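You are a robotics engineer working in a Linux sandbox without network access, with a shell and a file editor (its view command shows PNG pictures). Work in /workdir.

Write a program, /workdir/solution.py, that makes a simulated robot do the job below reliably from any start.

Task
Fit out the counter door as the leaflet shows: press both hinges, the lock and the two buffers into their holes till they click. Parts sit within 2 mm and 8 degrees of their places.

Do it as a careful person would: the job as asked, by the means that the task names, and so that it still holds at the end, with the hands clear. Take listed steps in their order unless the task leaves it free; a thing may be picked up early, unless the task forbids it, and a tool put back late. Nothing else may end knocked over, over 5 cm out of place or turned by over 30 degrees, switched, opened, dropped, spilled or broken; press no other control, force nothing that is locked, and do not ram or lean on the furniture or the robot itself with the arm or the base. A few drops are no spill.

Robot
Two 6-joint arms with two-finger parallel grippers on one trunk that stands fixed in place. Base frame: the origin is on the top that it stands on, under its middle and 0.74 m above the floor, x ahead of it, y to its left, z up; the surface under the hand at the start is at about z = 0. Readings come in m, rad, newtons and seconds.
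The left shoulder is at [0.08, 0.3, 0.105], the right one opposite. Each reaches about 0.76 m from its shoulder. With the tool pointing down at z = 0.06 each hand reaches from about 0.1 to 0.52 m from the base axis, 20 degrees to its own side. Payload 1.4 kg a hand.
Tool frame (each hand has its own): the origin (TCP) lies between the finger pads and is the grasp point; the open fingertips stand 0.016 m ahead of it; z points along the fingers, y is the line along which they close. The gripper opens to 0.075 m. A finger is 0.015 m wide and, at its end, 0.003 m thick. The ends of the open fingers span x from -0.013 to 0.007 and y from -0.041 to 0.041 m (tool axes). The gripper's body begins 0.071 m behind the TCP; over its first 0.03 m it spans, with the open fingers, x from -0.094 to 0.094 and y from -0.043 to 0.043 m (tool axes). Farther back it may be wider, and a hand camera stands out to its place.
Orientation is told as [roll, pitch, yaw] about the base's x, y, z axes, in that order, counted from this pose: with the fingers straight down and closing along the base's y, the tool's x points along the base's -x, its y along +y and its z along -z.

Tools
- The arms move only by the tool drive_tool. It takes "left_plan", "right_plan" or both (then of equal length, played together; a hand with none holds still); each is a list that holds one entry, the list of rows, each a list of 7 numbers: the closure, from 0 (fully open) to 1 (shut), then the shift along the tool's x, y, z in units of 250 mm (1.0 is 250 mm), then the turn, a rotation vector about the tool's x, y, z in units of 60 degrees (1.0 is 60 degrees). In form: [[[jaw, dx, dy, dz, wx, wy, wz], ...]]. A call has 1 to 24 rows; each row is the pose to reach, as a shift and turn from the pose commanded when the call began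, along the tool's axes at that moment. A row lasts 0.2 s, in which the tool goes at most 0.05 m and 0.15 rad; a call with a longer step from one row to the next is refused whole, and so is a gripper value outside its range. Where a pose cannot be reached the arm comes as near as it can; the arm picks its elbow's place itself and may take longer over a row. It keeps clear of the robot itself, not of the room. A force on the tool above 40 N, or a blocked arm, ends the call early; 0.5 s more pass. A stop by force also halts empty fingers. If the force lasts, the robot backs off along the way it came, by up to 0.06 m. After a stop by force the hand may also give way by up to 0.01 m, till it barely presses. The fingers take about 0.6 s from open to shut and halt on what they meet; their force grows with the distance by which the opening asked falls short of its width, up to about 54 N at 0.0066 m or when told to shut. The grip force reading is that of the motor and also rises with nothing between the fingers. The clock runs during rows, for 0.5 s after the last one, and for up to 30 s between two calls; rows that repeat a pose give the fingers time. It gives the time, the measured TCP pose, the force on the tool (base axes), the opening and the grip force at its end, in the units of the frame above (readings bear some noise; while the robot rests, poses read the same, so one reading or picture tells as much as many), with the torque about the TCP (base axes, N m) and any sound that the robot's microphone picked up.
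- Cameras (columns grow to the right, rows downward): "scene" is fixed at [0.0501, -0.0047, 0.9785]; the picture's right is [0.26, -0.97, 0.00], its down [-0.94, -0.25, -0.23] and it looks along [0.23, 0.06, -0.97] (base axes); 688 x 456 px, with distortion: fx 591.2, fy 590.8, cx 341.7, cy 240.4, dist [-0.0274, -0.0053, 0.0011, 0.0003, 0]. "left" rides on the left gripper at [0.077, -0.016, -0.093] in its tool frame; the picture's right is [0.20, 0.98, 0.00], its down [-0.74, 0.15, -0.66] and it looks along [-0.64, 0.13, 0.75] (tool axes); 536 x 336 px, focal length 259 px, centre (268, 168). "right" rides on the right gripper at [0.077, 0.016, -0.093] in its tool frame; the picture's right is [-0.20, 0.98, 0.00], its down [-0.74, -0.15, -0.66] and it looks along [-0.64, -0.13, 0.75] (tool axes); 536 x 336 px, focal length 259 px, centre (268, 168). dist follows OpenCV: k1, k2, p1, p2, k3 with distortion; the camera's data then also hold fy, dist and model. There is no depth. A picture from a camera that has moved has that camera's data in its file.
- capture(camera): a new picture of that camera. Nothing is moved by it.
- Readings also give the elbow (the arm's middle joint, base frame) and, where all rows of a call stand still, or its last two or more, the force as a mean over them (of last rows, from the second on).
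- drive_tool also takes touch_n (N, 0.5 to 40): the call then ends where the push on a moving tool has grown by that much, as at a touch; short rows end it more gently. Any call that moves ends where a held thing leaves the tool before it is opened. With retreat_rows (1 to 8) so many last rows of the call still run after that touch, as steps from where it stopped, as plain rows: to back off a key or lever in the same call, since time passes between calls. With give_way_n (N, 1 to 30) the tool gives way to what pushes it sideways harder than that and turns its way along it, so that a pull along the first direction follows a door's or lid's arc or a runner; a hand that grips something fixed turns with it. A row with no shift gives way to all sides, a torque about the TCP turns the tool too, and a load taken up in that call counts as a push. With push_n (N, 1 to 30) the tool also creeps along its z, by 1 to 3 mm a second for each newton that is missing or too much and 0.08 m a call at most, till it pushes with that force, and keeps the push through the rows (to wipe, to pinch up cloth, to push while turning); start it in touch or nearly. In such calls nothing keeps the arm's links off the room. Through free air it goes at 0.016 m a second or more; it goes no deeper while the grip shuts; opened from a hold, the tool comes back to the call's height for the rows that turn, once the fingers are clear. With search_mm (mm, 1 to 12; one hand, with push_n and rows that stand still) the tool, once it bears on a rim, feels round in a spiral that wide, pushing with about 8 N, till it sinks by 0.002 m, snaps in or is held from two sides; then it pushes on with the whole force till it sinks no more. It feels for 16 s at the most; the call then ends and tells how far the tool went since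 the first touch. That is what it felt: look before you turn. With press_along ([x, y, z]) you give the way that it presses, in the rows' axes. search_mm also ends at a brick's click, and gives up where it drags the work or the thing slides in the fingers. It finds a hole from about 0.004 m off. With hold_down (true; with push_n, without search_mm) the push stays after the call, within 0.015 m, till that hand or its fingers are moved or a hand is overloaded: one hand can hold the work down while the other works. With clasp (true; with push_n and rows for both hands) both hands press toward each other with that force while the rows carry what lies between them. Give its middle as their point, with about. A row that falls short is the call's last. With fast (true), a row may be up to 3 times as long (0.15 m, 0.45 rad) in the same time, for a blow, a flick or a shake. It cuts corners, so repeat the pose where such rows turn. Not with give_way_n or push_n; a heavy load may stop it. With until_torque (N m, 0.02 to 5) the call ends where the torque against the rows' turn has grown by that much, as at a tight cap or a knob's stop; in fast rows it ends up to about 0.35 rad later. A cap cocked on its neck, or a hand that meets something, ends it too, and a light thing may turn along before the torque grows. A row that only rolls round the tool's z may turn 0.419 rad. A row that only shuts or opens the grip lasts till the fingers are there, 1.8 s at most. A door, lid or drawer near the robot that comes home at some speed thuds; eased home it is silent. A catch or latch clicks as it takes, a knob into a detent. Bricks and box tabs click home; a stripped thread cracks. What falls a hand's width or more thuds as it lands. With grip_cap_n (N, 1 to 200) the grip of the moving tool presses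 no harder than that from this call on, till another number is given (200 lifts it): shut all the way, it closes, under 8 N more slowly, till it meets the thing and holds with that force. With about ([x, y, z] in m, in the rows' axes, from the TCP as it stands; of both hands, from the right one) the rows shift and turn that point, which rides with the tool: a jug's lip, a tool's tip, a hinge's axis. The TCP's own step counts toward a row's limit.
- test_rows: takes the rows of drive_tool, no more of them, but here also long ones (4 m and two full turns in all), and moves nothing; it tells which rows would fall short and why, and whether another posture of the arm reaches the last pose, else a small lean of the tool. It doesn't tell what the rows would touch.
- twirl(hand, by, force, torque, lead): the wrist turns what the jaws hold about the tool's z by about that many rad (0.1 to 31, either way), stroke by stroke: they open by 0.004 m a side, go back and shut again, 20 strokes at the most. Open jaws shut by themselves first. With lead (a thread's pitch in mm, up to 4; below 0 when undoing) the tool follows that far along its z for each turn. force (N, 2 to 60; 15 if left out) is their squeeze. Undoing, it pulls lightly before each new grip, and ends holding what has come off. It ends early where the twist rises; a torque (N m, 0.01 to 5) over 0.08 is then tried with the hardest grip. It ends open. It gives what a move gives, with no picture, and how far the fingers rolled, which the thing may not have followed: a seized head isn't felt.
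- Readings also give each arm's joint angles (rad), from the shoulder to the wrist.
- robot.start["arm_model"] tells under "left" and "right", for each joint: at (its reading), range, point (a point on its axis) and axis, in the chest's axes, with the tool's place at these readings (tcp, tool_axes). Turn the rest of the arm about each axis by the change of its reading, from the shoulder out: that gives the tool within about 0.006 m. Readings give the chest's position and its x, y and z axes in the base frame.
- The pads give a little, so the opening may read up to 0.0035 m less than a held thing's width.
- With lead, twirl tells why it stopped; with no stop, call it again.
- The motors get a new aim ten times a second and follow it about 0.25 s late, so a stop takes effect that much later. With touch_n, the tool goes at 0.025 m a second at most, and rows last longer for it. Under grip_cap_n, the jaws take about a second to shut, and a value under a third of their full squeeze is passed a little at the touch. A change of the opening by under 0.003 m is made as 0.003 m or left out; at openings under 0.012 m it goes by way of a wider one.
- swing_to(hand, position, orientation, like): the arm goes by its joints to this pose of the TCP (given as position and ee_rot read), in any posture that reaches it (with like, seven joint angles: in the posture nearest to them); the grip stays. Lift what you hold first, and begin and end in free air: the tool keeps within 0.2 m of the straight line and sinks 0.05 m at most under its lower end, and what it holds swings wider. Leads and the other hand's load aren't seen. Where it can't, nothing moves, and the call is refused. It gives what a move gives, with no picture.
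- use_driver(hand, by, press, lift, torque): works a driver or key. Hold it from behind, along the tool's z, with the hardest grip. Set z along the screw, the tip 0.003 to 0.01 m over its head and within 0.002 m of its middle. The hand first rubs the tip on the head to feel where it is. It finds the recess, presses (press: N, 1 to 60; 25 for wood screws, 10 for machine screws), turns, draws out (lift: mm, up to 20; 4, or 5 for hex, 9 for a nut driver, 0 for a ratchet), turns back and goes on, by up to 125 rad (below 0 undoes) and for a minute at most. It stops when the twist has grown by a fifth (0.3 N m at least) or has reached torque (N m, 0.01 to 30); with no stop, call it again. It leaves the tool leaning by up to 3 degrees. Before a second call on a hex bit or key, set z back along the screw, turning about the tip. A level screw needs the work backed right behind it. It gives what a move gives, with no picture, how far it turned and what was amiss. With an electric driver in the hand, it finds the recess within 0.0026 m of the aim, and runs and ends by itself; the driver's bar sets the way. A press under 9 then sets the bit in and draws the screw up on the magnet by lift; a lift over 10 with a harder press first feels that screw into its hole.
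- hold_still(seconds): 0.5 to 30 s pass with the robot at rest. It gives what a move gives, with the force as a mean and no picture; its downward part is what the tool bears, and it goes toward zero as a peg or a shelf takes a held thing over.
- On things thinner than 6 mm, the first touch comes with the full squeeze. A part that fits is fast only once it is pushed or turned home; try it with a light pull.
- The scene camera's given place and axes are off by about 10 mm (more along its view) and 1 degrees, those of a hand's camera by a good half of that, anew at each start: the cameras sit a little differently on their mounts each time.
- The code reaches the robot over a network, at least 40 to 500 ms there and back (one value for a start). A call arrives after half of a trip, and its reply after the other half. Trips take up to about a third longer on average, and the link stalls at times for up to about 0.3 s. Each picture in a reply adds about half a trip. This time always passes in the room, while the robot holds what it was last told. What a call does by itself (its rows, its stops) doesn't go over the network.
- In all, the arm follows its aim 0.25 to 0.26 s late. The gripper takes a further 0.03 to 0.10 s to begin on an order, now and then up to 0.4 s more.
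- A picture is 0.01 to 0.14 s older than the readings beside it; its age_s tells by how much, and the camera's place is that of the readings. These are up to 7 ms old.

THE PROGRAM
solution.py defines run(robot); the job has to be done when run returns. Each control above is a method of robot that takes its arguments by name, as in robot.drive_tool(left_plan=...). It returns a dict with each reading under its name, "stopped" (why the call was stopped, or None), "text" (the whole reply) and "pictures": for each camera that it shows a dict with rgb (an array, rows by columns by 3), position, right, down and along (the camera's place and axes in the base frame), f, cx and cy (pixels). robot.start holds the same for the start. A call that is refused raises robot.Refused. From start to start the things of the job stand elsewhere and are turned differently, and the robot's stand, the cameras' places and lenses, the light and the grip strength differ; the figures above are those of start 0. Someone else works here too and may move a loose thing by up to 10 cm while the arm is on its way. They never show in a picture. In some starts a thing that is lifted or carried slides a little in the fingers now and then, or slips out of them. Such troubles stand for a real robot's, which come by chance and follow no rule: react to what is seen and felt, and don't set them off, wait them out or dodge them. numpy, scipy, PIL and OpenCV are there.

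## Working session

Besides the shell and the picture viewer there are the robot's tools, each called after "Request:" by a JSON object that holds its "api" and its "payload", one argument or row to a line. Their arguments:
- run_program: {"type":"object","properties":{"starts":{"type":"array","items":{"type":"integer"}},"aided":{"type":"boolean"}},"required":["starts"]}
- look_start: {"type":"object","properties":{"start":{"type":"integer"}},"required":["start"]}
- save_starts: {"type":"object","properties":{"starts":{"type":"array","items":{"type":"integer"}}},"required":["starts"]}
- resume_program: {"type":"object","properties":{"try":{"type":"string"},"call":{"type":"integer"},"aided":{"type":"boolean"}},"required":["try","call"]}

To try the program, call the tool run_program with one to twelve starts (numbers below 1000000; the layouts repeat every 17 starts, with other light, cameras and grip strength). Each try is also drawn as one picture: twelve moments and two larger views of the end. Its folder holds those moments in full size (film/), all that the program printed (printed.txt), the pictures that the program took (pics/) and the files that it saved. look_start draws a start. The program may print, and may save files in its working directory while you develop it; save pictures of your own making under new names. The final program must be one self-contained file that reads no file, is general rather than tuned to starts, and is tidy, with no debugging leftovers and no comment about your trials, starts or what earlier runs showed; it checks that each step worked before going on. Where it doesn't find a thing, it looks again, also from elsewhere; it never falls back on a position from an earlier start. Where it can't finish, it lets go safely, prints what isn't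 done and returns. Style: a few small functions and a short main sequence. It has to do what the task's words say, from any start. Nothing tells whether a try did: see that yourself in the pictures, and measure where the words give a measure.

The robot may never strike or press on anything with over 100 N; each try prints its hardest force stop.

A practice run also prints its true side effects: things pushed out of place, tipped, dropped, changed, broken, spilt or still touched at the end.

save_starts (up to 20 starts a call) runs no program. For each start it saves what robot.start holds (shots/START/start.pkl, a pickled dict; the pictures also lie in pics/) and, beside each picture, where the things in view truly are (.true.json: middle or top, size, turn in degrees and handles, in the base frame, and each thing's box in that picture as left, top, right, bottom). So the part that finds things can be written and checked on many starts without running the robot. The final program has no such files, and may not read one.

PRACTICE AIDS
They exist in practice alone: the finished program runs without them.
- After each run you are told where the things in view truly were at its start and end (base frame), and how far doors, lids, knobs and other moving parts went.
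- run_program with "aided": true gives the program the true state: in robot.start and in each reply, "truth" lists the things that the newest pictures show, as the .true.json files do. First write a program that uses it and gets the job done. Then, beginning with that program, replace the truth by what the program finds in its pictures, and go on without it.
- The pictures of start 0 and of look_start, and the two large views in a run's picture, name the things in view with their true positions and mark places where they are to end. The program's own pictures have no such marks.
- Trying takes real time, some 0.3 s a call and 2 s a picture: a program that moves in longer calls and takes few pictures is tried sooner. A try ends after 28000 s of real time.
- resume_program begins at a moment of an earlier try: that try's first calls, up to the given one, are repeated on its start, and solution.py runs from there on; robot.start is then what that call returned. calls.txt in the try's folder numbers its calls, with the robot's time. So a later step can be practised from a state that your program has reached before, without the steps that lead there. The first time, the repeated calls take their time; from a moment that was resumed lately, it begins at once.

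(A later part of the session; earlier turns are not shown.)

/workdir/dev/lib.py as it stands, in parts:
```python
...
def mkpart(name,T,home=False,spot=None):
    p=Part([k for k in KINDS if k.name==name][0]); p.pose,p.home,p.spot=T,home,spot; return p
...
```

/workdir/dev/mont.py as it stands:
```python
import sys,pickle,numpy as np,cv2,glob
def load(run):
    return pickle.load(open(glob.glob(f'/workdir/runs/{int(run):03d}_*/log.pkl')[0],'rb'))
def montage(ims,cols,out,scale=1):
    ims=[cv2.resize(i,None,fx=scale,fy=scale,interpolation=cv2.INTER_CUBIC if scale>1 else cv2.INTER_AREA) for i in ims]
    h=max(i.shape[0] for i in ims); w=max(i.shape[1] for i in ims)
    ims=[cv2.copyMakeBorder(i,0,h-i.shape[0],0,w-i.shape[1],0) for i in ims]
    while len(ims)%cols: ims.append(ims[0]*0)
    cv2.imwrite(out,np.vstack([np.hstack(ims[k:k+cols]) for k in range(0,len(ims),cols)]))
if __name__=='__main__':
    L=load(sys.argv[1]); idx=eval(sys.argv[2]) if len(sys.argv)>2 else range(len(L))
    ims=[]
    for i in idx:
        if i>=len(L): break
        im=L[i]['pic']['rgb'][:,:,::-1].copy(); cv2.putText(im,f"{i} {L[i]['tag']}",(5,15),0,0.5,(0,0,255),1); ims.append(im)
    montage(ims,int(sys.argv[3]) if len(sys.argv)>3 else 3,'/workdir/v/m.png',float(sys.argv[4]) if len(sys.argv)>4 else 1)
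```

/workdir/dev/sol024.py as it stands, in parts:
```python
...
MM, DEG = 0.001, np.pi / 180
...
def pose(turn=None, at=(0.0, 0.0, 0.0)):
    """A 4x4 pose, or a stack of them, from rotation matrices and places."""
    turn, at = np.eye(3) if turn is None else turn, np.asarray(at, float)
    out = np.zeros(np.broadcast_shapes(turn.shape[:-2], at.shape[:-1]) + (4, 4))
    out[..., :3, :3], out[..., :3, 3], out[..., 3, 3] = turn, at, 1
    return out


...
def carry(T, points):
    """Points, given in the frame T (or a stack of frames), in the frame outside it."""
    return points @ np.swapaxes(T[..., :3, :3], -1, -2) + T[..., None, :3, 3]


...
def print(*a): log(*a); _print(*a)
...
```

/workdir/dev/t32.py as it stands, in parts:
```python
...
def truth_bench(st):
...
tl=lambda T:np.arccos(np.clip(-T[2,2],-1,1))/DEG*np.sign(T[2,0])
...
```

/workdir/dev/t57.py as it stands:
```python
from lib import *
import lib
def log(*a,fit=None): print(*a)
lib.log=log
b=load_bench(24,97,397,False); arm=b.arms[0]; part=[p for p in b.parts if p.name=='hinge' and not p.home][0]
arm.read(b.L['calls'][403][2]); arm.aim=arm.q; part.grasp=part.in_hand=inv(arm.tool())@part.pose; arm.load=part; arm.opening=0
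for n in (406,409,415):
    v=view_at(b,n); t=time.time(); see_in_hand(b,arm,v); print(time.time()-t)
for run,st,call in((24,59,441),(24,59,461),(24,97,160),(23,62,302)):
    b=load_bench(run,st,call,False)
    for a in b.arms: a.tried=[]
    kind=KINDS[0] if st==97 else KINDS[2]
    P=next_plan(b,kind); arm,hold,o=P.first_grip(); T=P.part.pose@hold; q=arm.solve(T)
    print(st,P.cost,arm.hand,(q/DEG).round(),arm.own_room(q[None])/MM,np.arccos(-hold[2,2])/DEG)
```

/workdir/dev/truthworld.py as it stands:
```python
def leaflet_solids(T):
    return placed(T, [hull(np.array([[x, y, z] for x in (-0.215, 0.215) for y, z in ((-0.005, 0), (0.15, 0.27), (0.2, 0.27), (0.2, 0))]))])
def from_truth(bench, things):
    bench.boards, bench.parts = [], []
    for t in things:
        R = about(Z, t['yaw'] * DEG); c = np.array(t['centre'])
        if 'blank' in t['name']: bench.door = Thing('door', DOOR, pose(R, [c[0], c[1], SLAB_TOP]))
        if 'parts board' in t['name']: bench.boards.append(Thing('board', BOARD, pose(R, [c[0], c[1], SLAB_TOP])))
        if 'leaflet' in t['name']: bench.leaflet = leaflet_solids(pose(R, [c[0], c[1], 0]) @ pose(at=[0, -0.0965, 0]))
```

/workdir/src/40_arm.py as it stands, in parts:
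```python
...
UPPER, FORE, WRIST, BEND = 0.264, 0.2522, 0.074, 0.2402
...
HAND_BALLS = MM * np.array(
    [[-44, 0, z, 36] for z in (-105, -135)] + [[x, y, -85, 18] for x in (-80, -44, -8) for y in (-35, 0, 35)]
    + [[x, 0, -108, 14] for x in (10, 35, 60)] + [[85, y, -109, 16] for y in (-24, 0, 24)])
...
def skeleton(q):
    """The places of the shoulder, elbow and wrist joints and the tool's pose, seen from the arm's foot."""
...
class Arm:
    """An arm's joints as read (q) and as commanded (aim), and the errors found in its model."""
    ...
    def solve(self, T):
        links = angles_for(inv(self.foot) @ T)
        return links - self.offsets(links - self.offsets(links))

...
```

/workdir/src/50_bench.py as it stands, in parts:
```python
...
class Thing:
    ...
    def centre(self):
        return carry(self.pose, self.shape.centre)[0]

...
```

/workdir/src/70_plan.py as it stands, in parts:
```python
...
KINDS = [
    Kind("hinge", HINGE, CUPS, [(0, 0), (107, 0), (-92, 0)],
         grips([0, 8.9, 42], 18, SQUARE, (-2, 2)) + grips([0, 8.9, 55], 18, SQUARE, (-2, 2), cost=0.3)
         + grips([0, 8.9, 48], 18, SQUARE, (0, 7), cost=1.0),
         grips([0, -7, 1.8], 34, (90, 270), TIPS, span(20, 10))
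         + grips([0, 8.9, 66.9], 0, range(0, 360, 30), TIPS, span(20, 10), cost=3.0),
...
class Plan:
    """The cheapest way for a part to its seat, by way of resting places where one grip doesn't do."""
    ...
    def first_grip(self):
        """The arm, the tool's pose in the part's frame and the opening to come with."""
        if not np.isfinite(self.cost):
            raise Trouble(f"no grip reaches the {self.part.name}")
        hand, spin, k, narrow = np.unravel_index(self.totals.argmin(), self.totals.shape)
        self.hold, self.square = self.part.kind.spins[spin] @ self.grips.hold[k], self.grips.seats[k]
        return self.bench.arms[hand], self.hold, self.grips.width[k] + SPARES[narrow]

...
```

View /workdir/v/m.png

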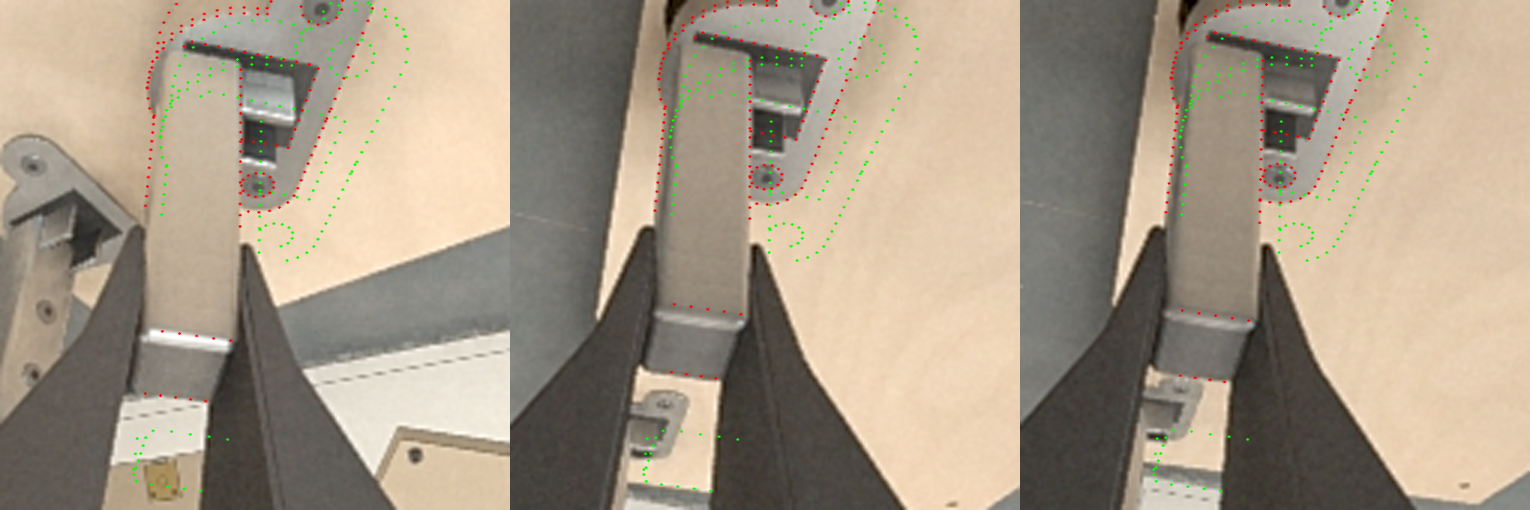

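```bash
cd /workdir/dev; sed -i 's/arm.load=part; arm.opening=0/arm.load=part; arm.opening=0; part.grasp[1,3]=.0089/; /^for run,st,call/,$d' t57.py; python t57.py; (timeout 560 python t32.py 0 1 7 8 9 12 > /tmp/a.txt 2>&1 & timeout 560 python t32.py 3 4 5 11 13 14 15 > /tmp/b.txt 2>&1; wait); cat /tmp/a.txt /tmp/b.txt | grep -vE "hinge.*t0 [0-9]\.|lock.*t0 [0-9]\."
```

```text
  in hand 2 [0.14 0.25 0.52] [ 0.16 -2.67  0.03  2.04 -0.17 20.39] 0.0143
0.6420514583587646
  in hand 0 [0.6  0.59 0.55] [ 0.13 -0.   -0.03  1.26 -0.52  1.07] 0.0143
0.597980260848999
  in hand 0 [0.62 0.61 0.65] [ 0.03  0.03  0.01  1.35 -0.16  1.13] 0.0143
0.4889698028564453
[183, 114, 24]
0 buffer [0.27 0.34] t90 21.3 l 0/-90 o22 | 15.5 l -51/39 o22 10s
0 buffer [ 0.22 -0.25] t90 INF False True | 30.6 r 5/-86 o26 10s
1 buffer [0.55 0.35] t90 24.1 l -26/67 o30 | 22.7 l -15/75 o31 13s
1 buffer [ 0.18 -0.2 ] t90 22.2 r -5/90 o35 | 22.3 l -22/-98 o36 21s
7 buffer [0.23 0.34] t90 18.2 l 0/-90 o30 | 18.9 l 0/90 o30 7s
7 buffer [ 0.27 -0.34] t0 4.4 r 0/0 o30 | 5.7 r 0/0 o30 1s
8 buffer [0.24 0.34] t90 20.4 l 0/-90 o30 | 18.8 l 0/-90 o30 8s
8 buffer [ 0.22 -0.36] t90 26.1 r -6/85 o35 | 22.2 r -3/89 o35 20s
9 buffer [ 0.42 -0.39] t125 27.4 r -10/-135 o30 | 21.1 r -10/-135 o30 11s
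9 buffer [0.32 0.34] t90 19.0 l -30/60 o30 | 15.8 l -51/39 o30 9s
12 hinge [0.64 0.27] t106 26.6 l -31/96 o60 | 29.8 l -36/72 o32 13s
12 hinge [ 0.22 -0.19] t91 15.9 r -31/60 o32 | 15.7 r -31/60 o32 5s
12 buffer [0.56 0.34] t180 33.3 l -15/165 o30 | 32.2 l -15/165 o30 55s
12 buffer [ 0.06 -0.08] t180 36.3 r -27/153 o20 | 35.9 r -29/151 o20 36s
[183, 114, 24]
3 buffer [0.27 0.32] t180 32.0 l -12/168 o31 | 31.2 l -11/169 o30 52s
3 buffer [ 0.33 -0.33] t90 21.8 r -13/-94 o36 | 21.0 r -6/86 o36 19s
4 buffer [0.26 0.32] t90 18.8 l 0/-90 o30 | 19.5 l 0/-90 o30 8s
4 buffer [ 0.21 -0.27] t90 23.0 r 15/-75 o30 | 23.7 r 15/-75 o30 6s
5 hinge [0.4  0.21] t0 10.4 l -15/-15 o32 | 4.8 l 0/0 o32 5s
5 buffer [0.23 0.3 ] t90 23.2 l 30/120 o30 | 22.4 l 30/120 o30 7s
5 buffer [ 0.19 -0.31] t90 22.2 r 30/120 o30 | 21.4 r 30/-60 o30 10s
11 buffer [0.21 0.36] t90 23.8 l -15/-105 o30 | 23.3 l -15/-105 o30 8s
11 buffer [ 0.41 -0.28] t90 21.0 r 1/-89 o35 | 20.7 r -12/87 o36 14s
13 lock [ 0.28 -0.21] t0 10.7 r -15/-15 o53 4s
13 buffer [0.22 0.36] t90 27.1 l -18/-96 o26 | 24.9 l 5/-87 o27 20s
13 buffer [ 0.27 -0.26] t0 17.4 l -39/-39 o30 | 5.1 r 0/0 o30 5s
14 buffer [ 0.21 -0.37] t90 23.9 r 30/120 o22 | 25.1 r -15/-105 o22 10s
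14 buffer [0.24 0.34] t90 20.3 l 0/90 o30 | 21.4 l 0/90 o30 8s
15 hinge [ 0.41 -0.38] t91 26.1 r 1/-90 o32 | 20.8 r 1/-90 o32 9s
15 buffer [0.21 0.17] t90 14.6 r -51/39 o30 | 13.6 r -51/39 o30 10s
15 buffer [ 0.29 -0.44] t90 25.3 r -28/81 o28 | 23.5 r -2/90 o34 15s
```

```bash
cd /workdir/dev; grep -h "pick buffer right" ../runs/0[12]*_start{0,17,34,51}/log.txt 2>/dev/null | cut -c1-100; cat > t59.py <<'E'
from t32 import *
import lib
b=truth_bench(0)
b.parts=[p for p in b.parts if p.name=='buffer']+[mkpart(k.name,b.door.pose@s) for k in KINDS[:2] for s in k.spots]
p=[p for p in b.parts if p.name=='buffer' and p.centre[1]<0][0]
new=Arm.own_room
def old(self,q):
    joints, tool = skeleton(q)
    elbow, hand = joints[..., 1:2, :] - joints[..., :1, :], carry(tool, HAND_BALLS[:, :3]) - joints[..., :1, :]
    nearest = np.clip((hand * elbow).sum(-1, keepdims=True) / UPPER ** 2, 0, 1) * elbow
    return (norm(hand - nearest, axis=-1) - HAND_BALLS[:, 3]).min(-1) - 0.032
for f in (old,new):
    Arm.own_room=f
    for k in range(4):
        t=time.time(); P=Plan(b,p,KINDS[2].spots[k%2])
        if np.isfinite(P.cost):
            arm,hold,o=P.first_grip(); q=arm.solve(p.pose@hold)
            print(f.__name__,'%.1f %s %.0f/%.0f o%.0f'%(P.cost,arm.hand[0],tl(p.pose@hold),tl(hold),o/MM),(q/DEG).round(),new(arm,q[None])/MM,np.isfinite(P.picks).sum(),'%.0fs'%(time.time()-t))
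        else: print(f.__name__,'INF')
print(p.centre,[x.pose[:3,3] for x in b.boards])
E
python t59.py; uptime
```

```text
903 t2429 pick buffer right cost 7.9 tilts -54 35 0.0158 0.0298
925 t2485 pick buffer right cost 8.4 tilts -55 35 0.0158 0.0298
939 t2526 pick buffer right cost 7.9 tilts -54 35 0.0158 0.0298
960 t2582 pick buffer right cost 9.0 tilts -51 39 0.0158 0.0298
984 t2646 pick buffer right cost 10.0 tilts -54 35 0.0158 0.0298
1007 t2708 pick buffer right cost 8.6 tilts -50 39 0.0158 0.0298
1031 t2775 pick buffer right cost 9.9 tilts -55 35 0.0158 0.0298
1069 t2877 pick buffer right cost 18.9 tilts -1 90 0.0158 0.0298
1092 t2937 pick buffer right cost 19.4 tilts -15 75 0.0158 0.0298
1131 t3040 pick buffer right cost 10.5 tilts -44 45 0.0158 0.0298
1170 t3149 pick buffer right cost 6.9 tilts 16 -45 0.0158 0.0298
1275 t3416 pick buffer right cost 18.4 tilts -1 -90 0.0158 0.0298
1295 t3465 pick buffer right cost 9.7 tilts -44 45 0.0158 0.0298
1316 t3518 pick buffer right cost 5.2 tilts -14 -15 0.0158 0.0298
1359 t3638 pick buffer right cost 21.0 tilts 1 -90 0.022 0.036
1382 t3701 pick buffer right cost 17.9 tilts -1 90 0.0158 0.0298
1407 t3760 pick buffer right cost 10.9 tilts -50 39 0.0158 0.0298
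394 t1075 pick buffer right cost 24.4 tilts 11 93 0.035
495 t1326 pick buffer right cost 10.6 tilts -56 35 0.030
380 t1051 pick buffer right cost 25.0 tilts 8 88 0.036
429 t1164 pick buffer right cost 17.6 tilts 0 90 0.030
457 t1226 pick buffer right cost 11.0 tilts -54 35 0.030
old INF
old 30.6 r 5/-86 o26 [ 15.  -7. 136.  54.   4.  34.] [19.23] 1 2s
old 27.9 r -13/-90 o33 [ 25. -10. 138.  51.  13.  30.] [4.4] 10 3s
old 29.7 r 3/-89 o23 [ 15.  -8. 137.  51.  -3.   2.] [3.2] 2 3s
own_room 29.5 l -19/78 o23 [-75.  59.  39.  64.  10.  88.] [224.99] 3 3s
own_room 26.8 l -30/65 o22 [-71.  57.  44.  58.  24.  77.] [232.16] 3 3s
own_room 26.8 r 4/-86 o31 [ 17.  -6. 135.  54.  -2.  -1.] [5.34] 8 3s
own_room 26.2 l -26/68 o30 [-72.  58.  40.  64.  21.  90.] [224.39] 8 3s
[ 0.22 -0.25  0.01] [array([0.33, 0.27, 0.02]), array([ 0.32, -0.26,  0.02])]
 23:07:08 up 19:46,  0 users,  load average: 2.82, 2.16, 1.46
```

```bash
cd /workdir; ls; ls src dev; wc -l src/*; cat dev/build.sh
```

```text
__pycache__
dev
pics
runs
shots
solution.py
src
start0
v
dev:
base.py
build.sh
cal.pkl
cal.py
cal0.py
cal2.py
cal9.pkl
calls.py
col.py
crop.py
door_geo.py
e1.py
e10.py
e11.py
e2.py
e3.py
e4.py
e5.py
e6.py
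e7.py
e8.py
e9.py
ed.py
fing.pkl
fits.py
kin.py
lib.py
mont.py
pics.py
reach.py
replay.py
sol018.py
sol020.py
sol022.py
sol023.py
sol024.py
src_019
src_020
src_023
src_024
t1.py
t10.py
t11.py
t12.py
t13.py
t14.py
t15.py
t16.py
t17.py
t18.py
t19.py
t2.py
t20.py
t21.py
t22.py
t23.py
t24.py
t25.py
t26.py
t27.py
t28.py
t29.py
t3.py
t30.py
t31.py
t32.py
t33.py
t34.py
t35.py
t36.py
t37.py
t38.py
t39.py
t4.py
t40.py
t41.py
t42.py
t43.py
t44.py
t45.py
t46.py
t47.py
t48.py
t49.py
t5.py
t50.py
t51.py
t52.py
t53.py
t54.py
t55.py
t56.py
t57.py
t58.py
t59.py
t6.py
t7.py
t8.py
t9.py
truthworld.py
unused.py
wrap.py

src:
10_geometry.py
20_shapes.py
30_vision.py
40_arm.py
50_bench.py
60_survey.py
62_find.py
65_survey.py
70_plan.py
75_parts.py
80_handle.py
90_main.py
  121 src/10_geometry.py
  135 src/20_shapes.py
  179 src/30_vision.py
  259 src/40_arm.py
  206 src/50_bench.py
   52 src/60_survey.py
   90 src/62_find.py
   72 src/65_survey.py
  203 src/70_plan.py
  153 src/75_parts.py
  233 src/80_handle.py
  117 src/90_main.py
 1820 total
#!/bin/bash
# usage: build.sh [dev files...]  (none: final)
cd /workdir
for f in src/[0-9]*.py; do cat $f; echo; echo; done | sed -e :a -e '/^\n*$/{$d;N;ba' -e '}' > solution.py
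if [ $# = 0 ]; then sed -i '/#dev$/d' solution.py; fi
for f in "$@"; do echo; echo; cat dev/$f; done >> solution.py
python -m py_compile solution.py && wc -l solution.py
```

```bash
cd /workdir; cat src/70_plan*
```

```text
# ---------------------------------------------------------------- choosing grips and resting places

Grip = namedtuple("Grip", "hold width cost seats")
HOVER, GRAZE, REGRIP, SPARES = 25 * MM, 2.5 * MM, 6.0, np.array([14, 6]) * MM


def grips(point, width, headings, pad, tilts=span(135, 15), cost=0.0):
    """Tool poses in a part's frame that put a spot (x, z) of the pads on a point of the part."""
    turns = [about(Z, heading * DEG) @ DOWN @ about(Y, tilt * DEG) for heading, tilt in product(headings, tilts)]
    return [Grip(pose(turn, MM * (point - turn @ [pad[0], 0, pad[1]])), width * MM, cost, True) for turn in turns]


def lying(shape, tilts):
    """Poses of a shape at some (tilt, roll), with its middle over the origin and its lowest point on z = 0."""
    T = pose(Rotation.from_euler("XZ", tilts, degrees=True).as_matrix())
    T[:, :3, 3] = -T[:, :3, :3] @ shape.centre
    return raised(T, -carry(T, shape.corners)[..., 2].min(1))


class Kind:
    """A kind of part: its holes in the door, the ways it can be put down, and where fingers fit on it."""

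    def __init__(self, name, shape, holes, rests, holds, presses, headroom, faintest, fair_fit, spins=1):
        self.name, self.shape, self.depth = name, shape, -shape.corners[:, 2].min()
        self.size, self.started = np.ptp(shape.corners, axis=0).max(), 0.36 * self.depth
        self.play = 8 * MM + 0.2 * self.size
        self.spots = pose(at=level(np.array(holes), 0))
        self.spins = pose(about(Z, np.arange(spins) * 2 * np.pi / spins))
        self.rests = lying(shape, rests)
        self.grips = Grip(*map(np.array, zip(*filter(self.leaves_free, holds))))
        self.presses = Grip(*map(np.array, zip(*presses)))
        self.headroom, self.faintest, self.fair_fit = headroom, faintest, fair_fit

    def leaves_free(self, grip):
        fingers = finger_poses(grip.hold, grip.width + 3 * MM)
        hand = [s for finger, T in fingers for s in placed(T, finger.solids)] + placed(grip.hold, [PALM], 5 * MM)
        tips = np.vstack([carry(T, finger.skin) for finger, T in fingers])
        return min(distance(hand, self.shape.skin).min(), distance(self.shape.solids, tips).min()) > 0.5 * MM


TIPS, SQUARE = (-1, 13.3), (0, 90, 180, 270)
KINDS = [
    Kind("hinge", HINGE, CUPS, [(0, 0), (107, 0), (-92, 0)],
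         grips([0, 8.9, 42], 18, SQUARE, (-2, 2)) + grips([0, 8.9, 55], 18, SQUARE, (-2, 2), cost=0.3)
         + grips([0, 8.9, 48], 18, SQUARE, (0, 7), cost=1.0),
         grips([0, -7, 1.8], 34, (90, 270), TIPS, span(20, 10))
         + grips([0, 8.9, 66.9], 0, range(0, 360, 30), TIPS, span(20, 10), cost=3.0),
         headroom=0.1, faintest=0.12, fair_fit=0.42),
    Kind("lock", LOCK, [LOCK_HOLE], [(0, 0), (180, 0), (-90, 0)],
         grips([0, 0, 7], 39.4, (90, 270), (-1, 8)) + grips([0, 0, 9], 39.4, (90, 270), (0, 8), cost=0.5)
         + grips([0, -2, 7], 44, (0, 180), (-1, 8), cost=4.0),
         grips([0, 2, 13], 0, range(0, 360, 30), TIPS, span(20, 10)),
         headroom=0.04, faintest=0.2, fair_fit=0.42),
    Kind("buffer", BUFFER, BUFFER_HOLES, [(90, 0), (180, 0)],
         grips([0, 0, 6], 15.8, (0,), (-1, 8), span(30, 15))
         + grips([0, 0, 6], 15.8, (0,), (1, 8.7), (35, 39, 45, 60))
         + grips([0, 0, 7], 15.8, (0,), (-2, 10), (-39, -45, -52, -60))
         + grips([0, 0, 5], 15.8, (0,), (-2, 6.5), (-105, -90, -75, 75, 90, 105))
         + grips([0, 0, 1], 15.8, (0,), (-2, 10), (120, 128, 135))
         + grips([0, 0, 1], 15.8, (0,), (0.5, 9.3), (-135, -142)),
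         grips([0, 0, 11.3], 0, range(0, 360, 30), TIPS, span(20, 10)),
         headroom=0.005, faintest=0.25, fair_fit=0.56, spins=24)]


def strain(bench, arm, part, places, holds, openings):
    """What it costs the arm to hold the part, by place, spin, grip and each of the grip's openings."""
    places = places[:, None] @ part.kind.spins
    up = np.einsum("psi,gij->psgj", places[..., 2, :3], holds[:, :3, :3])
    costs = np.full(up.shape[:3] + openings.shape[1:], np.inf)
    place, spin, grip = np.nonzero((np.abs(up[..., 1]) < 0.4) & (up[..., 2] < -0.4))
    tools = places[place, spin] @ holds[grip]
    q = arm.solve(raised(tools, GRAZE))
    free = np.minimum(slack(q), slack(arm.solve(raised(tools, HOVER))) + 0.03)
    place, spin, grip, tools, q, free = (column[free > 0.06] for column in (place, spin, grip, tools, q, free))
    if not len(q):
        return costs
    folded = ramp(q[:, 2] / DEG, 146, 156) + ramp(np.abs(q[:, 0]) / DEG, 91, 96)
    cramped = 0.1 / free + 3 * folded + 3 * ramp(bench.room(arm, q, MAST, 0.03, False), 0.035, 0.01)
    slanted = 2 * (1 + tools[:, 2, 2]) + 3 * (1 - tools[:, 2, :3] @ unit(WRIST_IN_TOOL)) + 20 * tools[:, 2, 1] ** 2
    stale = sum(3 * np.exp(-4 * ((q - tried) ** 2).sum(1)) for tried in arm.tried)
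    solids = bench.obstacles(part) + bench.other(arm).link_solids(bench.other(arm).parked)
    for k in range(openings.shape[1]):
        gap = bench.room(arm, q, solids, openings[grip, k], False)
        cost = cramped + slanted + stale + 0.1 * gravity(q)[:, 1] + 1.5 * k + 3 * ramp(gap, 4.5 * MM, MM)
        costs[place, spin, grip, k] = np.where(gap > MM, cost, np.inf)
    return costs


def fingertips_on(bench, part):
    """The arm, the tool's pose in the part's frame and the opening with which to press on the part."""
    holds, widths, extra, _ = part.kind.presses
    costs = np.array([strain(bench, arm, part, part.pose[None], holds, widths[:, None])[0, 0, :, 0] for arm in bench.arms])
    costs += extra
    if not np.isfinite(costs).any():
        raise Trouble(f"no fingertip reaches the {part.name}")
    hand, k = np.unravel_index(costs.argmin(), costs.shape)
    return bench.arms[hand], holds[k], widths[k]


def pinches(part, dice, count=1500):
    """Random grips from above whose pads meet the part on opposite sides."""
    points, random = part.shape.at[::3], dice.uniform
    turns = Rotation.from_euler("ZYX", random([0, -40, -22], [360, 52, 22], (count, 3)), degrees=True).as_matrix() @ DOWN
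    spots = part.shape.centre + random(0, 1, (count, 1)) * (dice.choice(points, count) - part.shape.centre)
    holds = pose(part.pose[:3, :3].T @ turns, spots) @ pose(at=-MM * random([-7, 0, 4], [4, 0, 11], (count, 3)))
    local = carry(inv(holds), points)
    between = distance([PAD], local) < 0
    touches = []
    for side in (-1, 1):
        out = np.where(between, side * local[..., 1], -1)
        touching = (out > out.max(1, keepdims=True) - 0.7 * MM)[..., None]
        touches.append((local * touching).sum(1) / touching.sum(1))
    across = touches[1] - touches[0]
    width, skew = across[:, 1] + MM, 1 - unit(across)[:, 1]
    sound = (skew < 0.08) & (distance([PAD], np.array(touches)).max(0) < -2 * MM) & (local[..., 2].min(1) > -0.06)
    sound &= (width > 4 * MM) & (width < OPEN - SPARES[0])
    holds = holds @ pose(at=(touches[0] + touches[1]) / 2 * Y)
    return Grip(holds[sound], width[sound], 3 + 30 * skew[sound], ~sound[sound])


def joined(*choices):
    return Grip(*map(np.concatenate, zip(*choices)))


def odd_grips(bench, part):
    """The easiest of many pinches; they only serve to move a part out of a tight place."""
    found = joined(*[pinches(part, bench.dice) for _ in range(24 // len(part.kind.spins))])
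    costs = [strain(bench, arm, part, part.pose[None], found.hold, found.width[:, None] + SPARES) for arm in bench.arms]
    best = np.argsort(np.min(costs, (1, 2, 4)) + found.cost)[:, :12].ravel()
    return Grip(*(column[best] for column in found))


class Plan:
    """The cheapest way for a part to its seat, by way of resting places where one grip doesn't do."""

    def __init__(self, bench, part, spot):
        self.bench, self.part, self.seat = bench, part, bench.door.pose @ spot
        self.weigh(part.kind.grips)
        if self.cost > 5 * REGRIP:
            self.weigh(joined(self.grips, odd_grips(bench, part)))

    def weigh(self, choice):
        """Work out what it costs to take the part with each grip, and to go on from there."""
        bench, part, holds, openings = self.bench, self.part, choice.hold, choice.width[:, None] + SPARES
        self.grips, self.rests, self.values = choice, None, None
        self.picks = np.array([strain(bench, arm, part, part.pose[None], holds, openings)[0] for arm in bench.arms])
        self.picks += choice.cost[:, None]
        self.onward = np.array([self.seatings(arm, holds, openings[:, 1:]).min(0) for arm in bench.arms])
        self.onward[:, ~choice.seats] = np.inf
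        if self.cost > 2 * REGRIP and np.isfinite(self.picks).any():
            self.add_rests()

    @property
    def totals(self):
        return self.picks + self.onward[:, None, :, None]

    @property
    def cost(self):
        return self.totals.min()

    def seatings(self, arm, holds, openings):
        """Costs by spin and grip; it costs more if the part only gets started, or the camera comes low."""
        seats = raised(self.seat, np.array([0, self.part.kind.depth - 5.5 * MM]))
        costs = strain(self.bench, arm, self.part, seats, holds, openings)[..., 0]
        return 1.5 * np.minimum(costs[0], costs[1] + 1) + 14 * ramp(unit((holds @ arm.mount)[:, :3, 3])[:, 2], 0.55, 0.15)

    def add_rests(self):
        bench, kind = self.bench, self.part.kind
        yaws = pose(about(Z, np.arange(18) * 20 * DEG), bench.clearings(self.part)[:, None] + MM * Z)
        self.rests = (yaws[:, :, None] @ kind.rests).reshape(-1, 4, 4)
        holding = np.array([strain(bench, arm, self.part, self.rests, self.grips.hold, self.grips.width[:, None] + SPARES[0])
                            for arm in bench.arms]).min((2, 4))
        for _ in range(3):
            self.values = (holding + self.grips.cost + self.onward[:, None]).min((0, 2)) + REGRIP
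            self.onward = np.minimum(self.onward, (holding + self.values[:, None]).min(1))

    def first_grip(self):
        """The arm, the tool's pose in the part's frame and the opening to come with."""
        if not np.isfinite(self.cost):
            raise Trouble(f"no grip reaches the {self.part.name}")
        hand, spin, k, narrow = np.unravel_index(self.totals.argmin(), self.totals.shape)
        self.hold, self.square = self.part.kind.spins[spin] @ self.grips.hold[k], self.grips.seats[k]
        return self.bench.arms[hand], self.hold, self.grips.width[k] + SPARES[narrow]

    def present_grip(self, arm):
        """The grip as planned, unless the part has slid or turned far in the fingers."""
        off = np.abs(untwist(self.hold @ self.part.in_hand)) > spread_of(8, 5)
        return (inv(self.part.in_hand) if off.any() else self.hold)[None], np.array([[arm.width + SPARES[1]]])

    def seat_for(self, arm):
        """The pose in which the arm can seat the part that it holds, or None."""
        costs = self.seatings(arm, *self.present_grip(arm))[:, 0]
        return self.seat @ self.part.kind.spins[costs.argmin()] if self.square and np.isfinite(costs).any() else None

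    def rest_for(self, arm):
        """The pose in which the arm had best put down the part that it holds."""
        if self.rests is None:
            self.add_rests()
        costs = strain(self.bench, arm, self.part, self.rests, *self.present_grip(arm))[:, :, 0, 0] + self.values[:, None]
        if not np.isfinite(costs).any():
            raise Trouble(f"there is no good place for the {self.part.name}")
        rest, spin = np.unravel_index(costs.argmin(), costs.shape)
        return self.rests[rest] @ self.part.kind.spins[spin]
```

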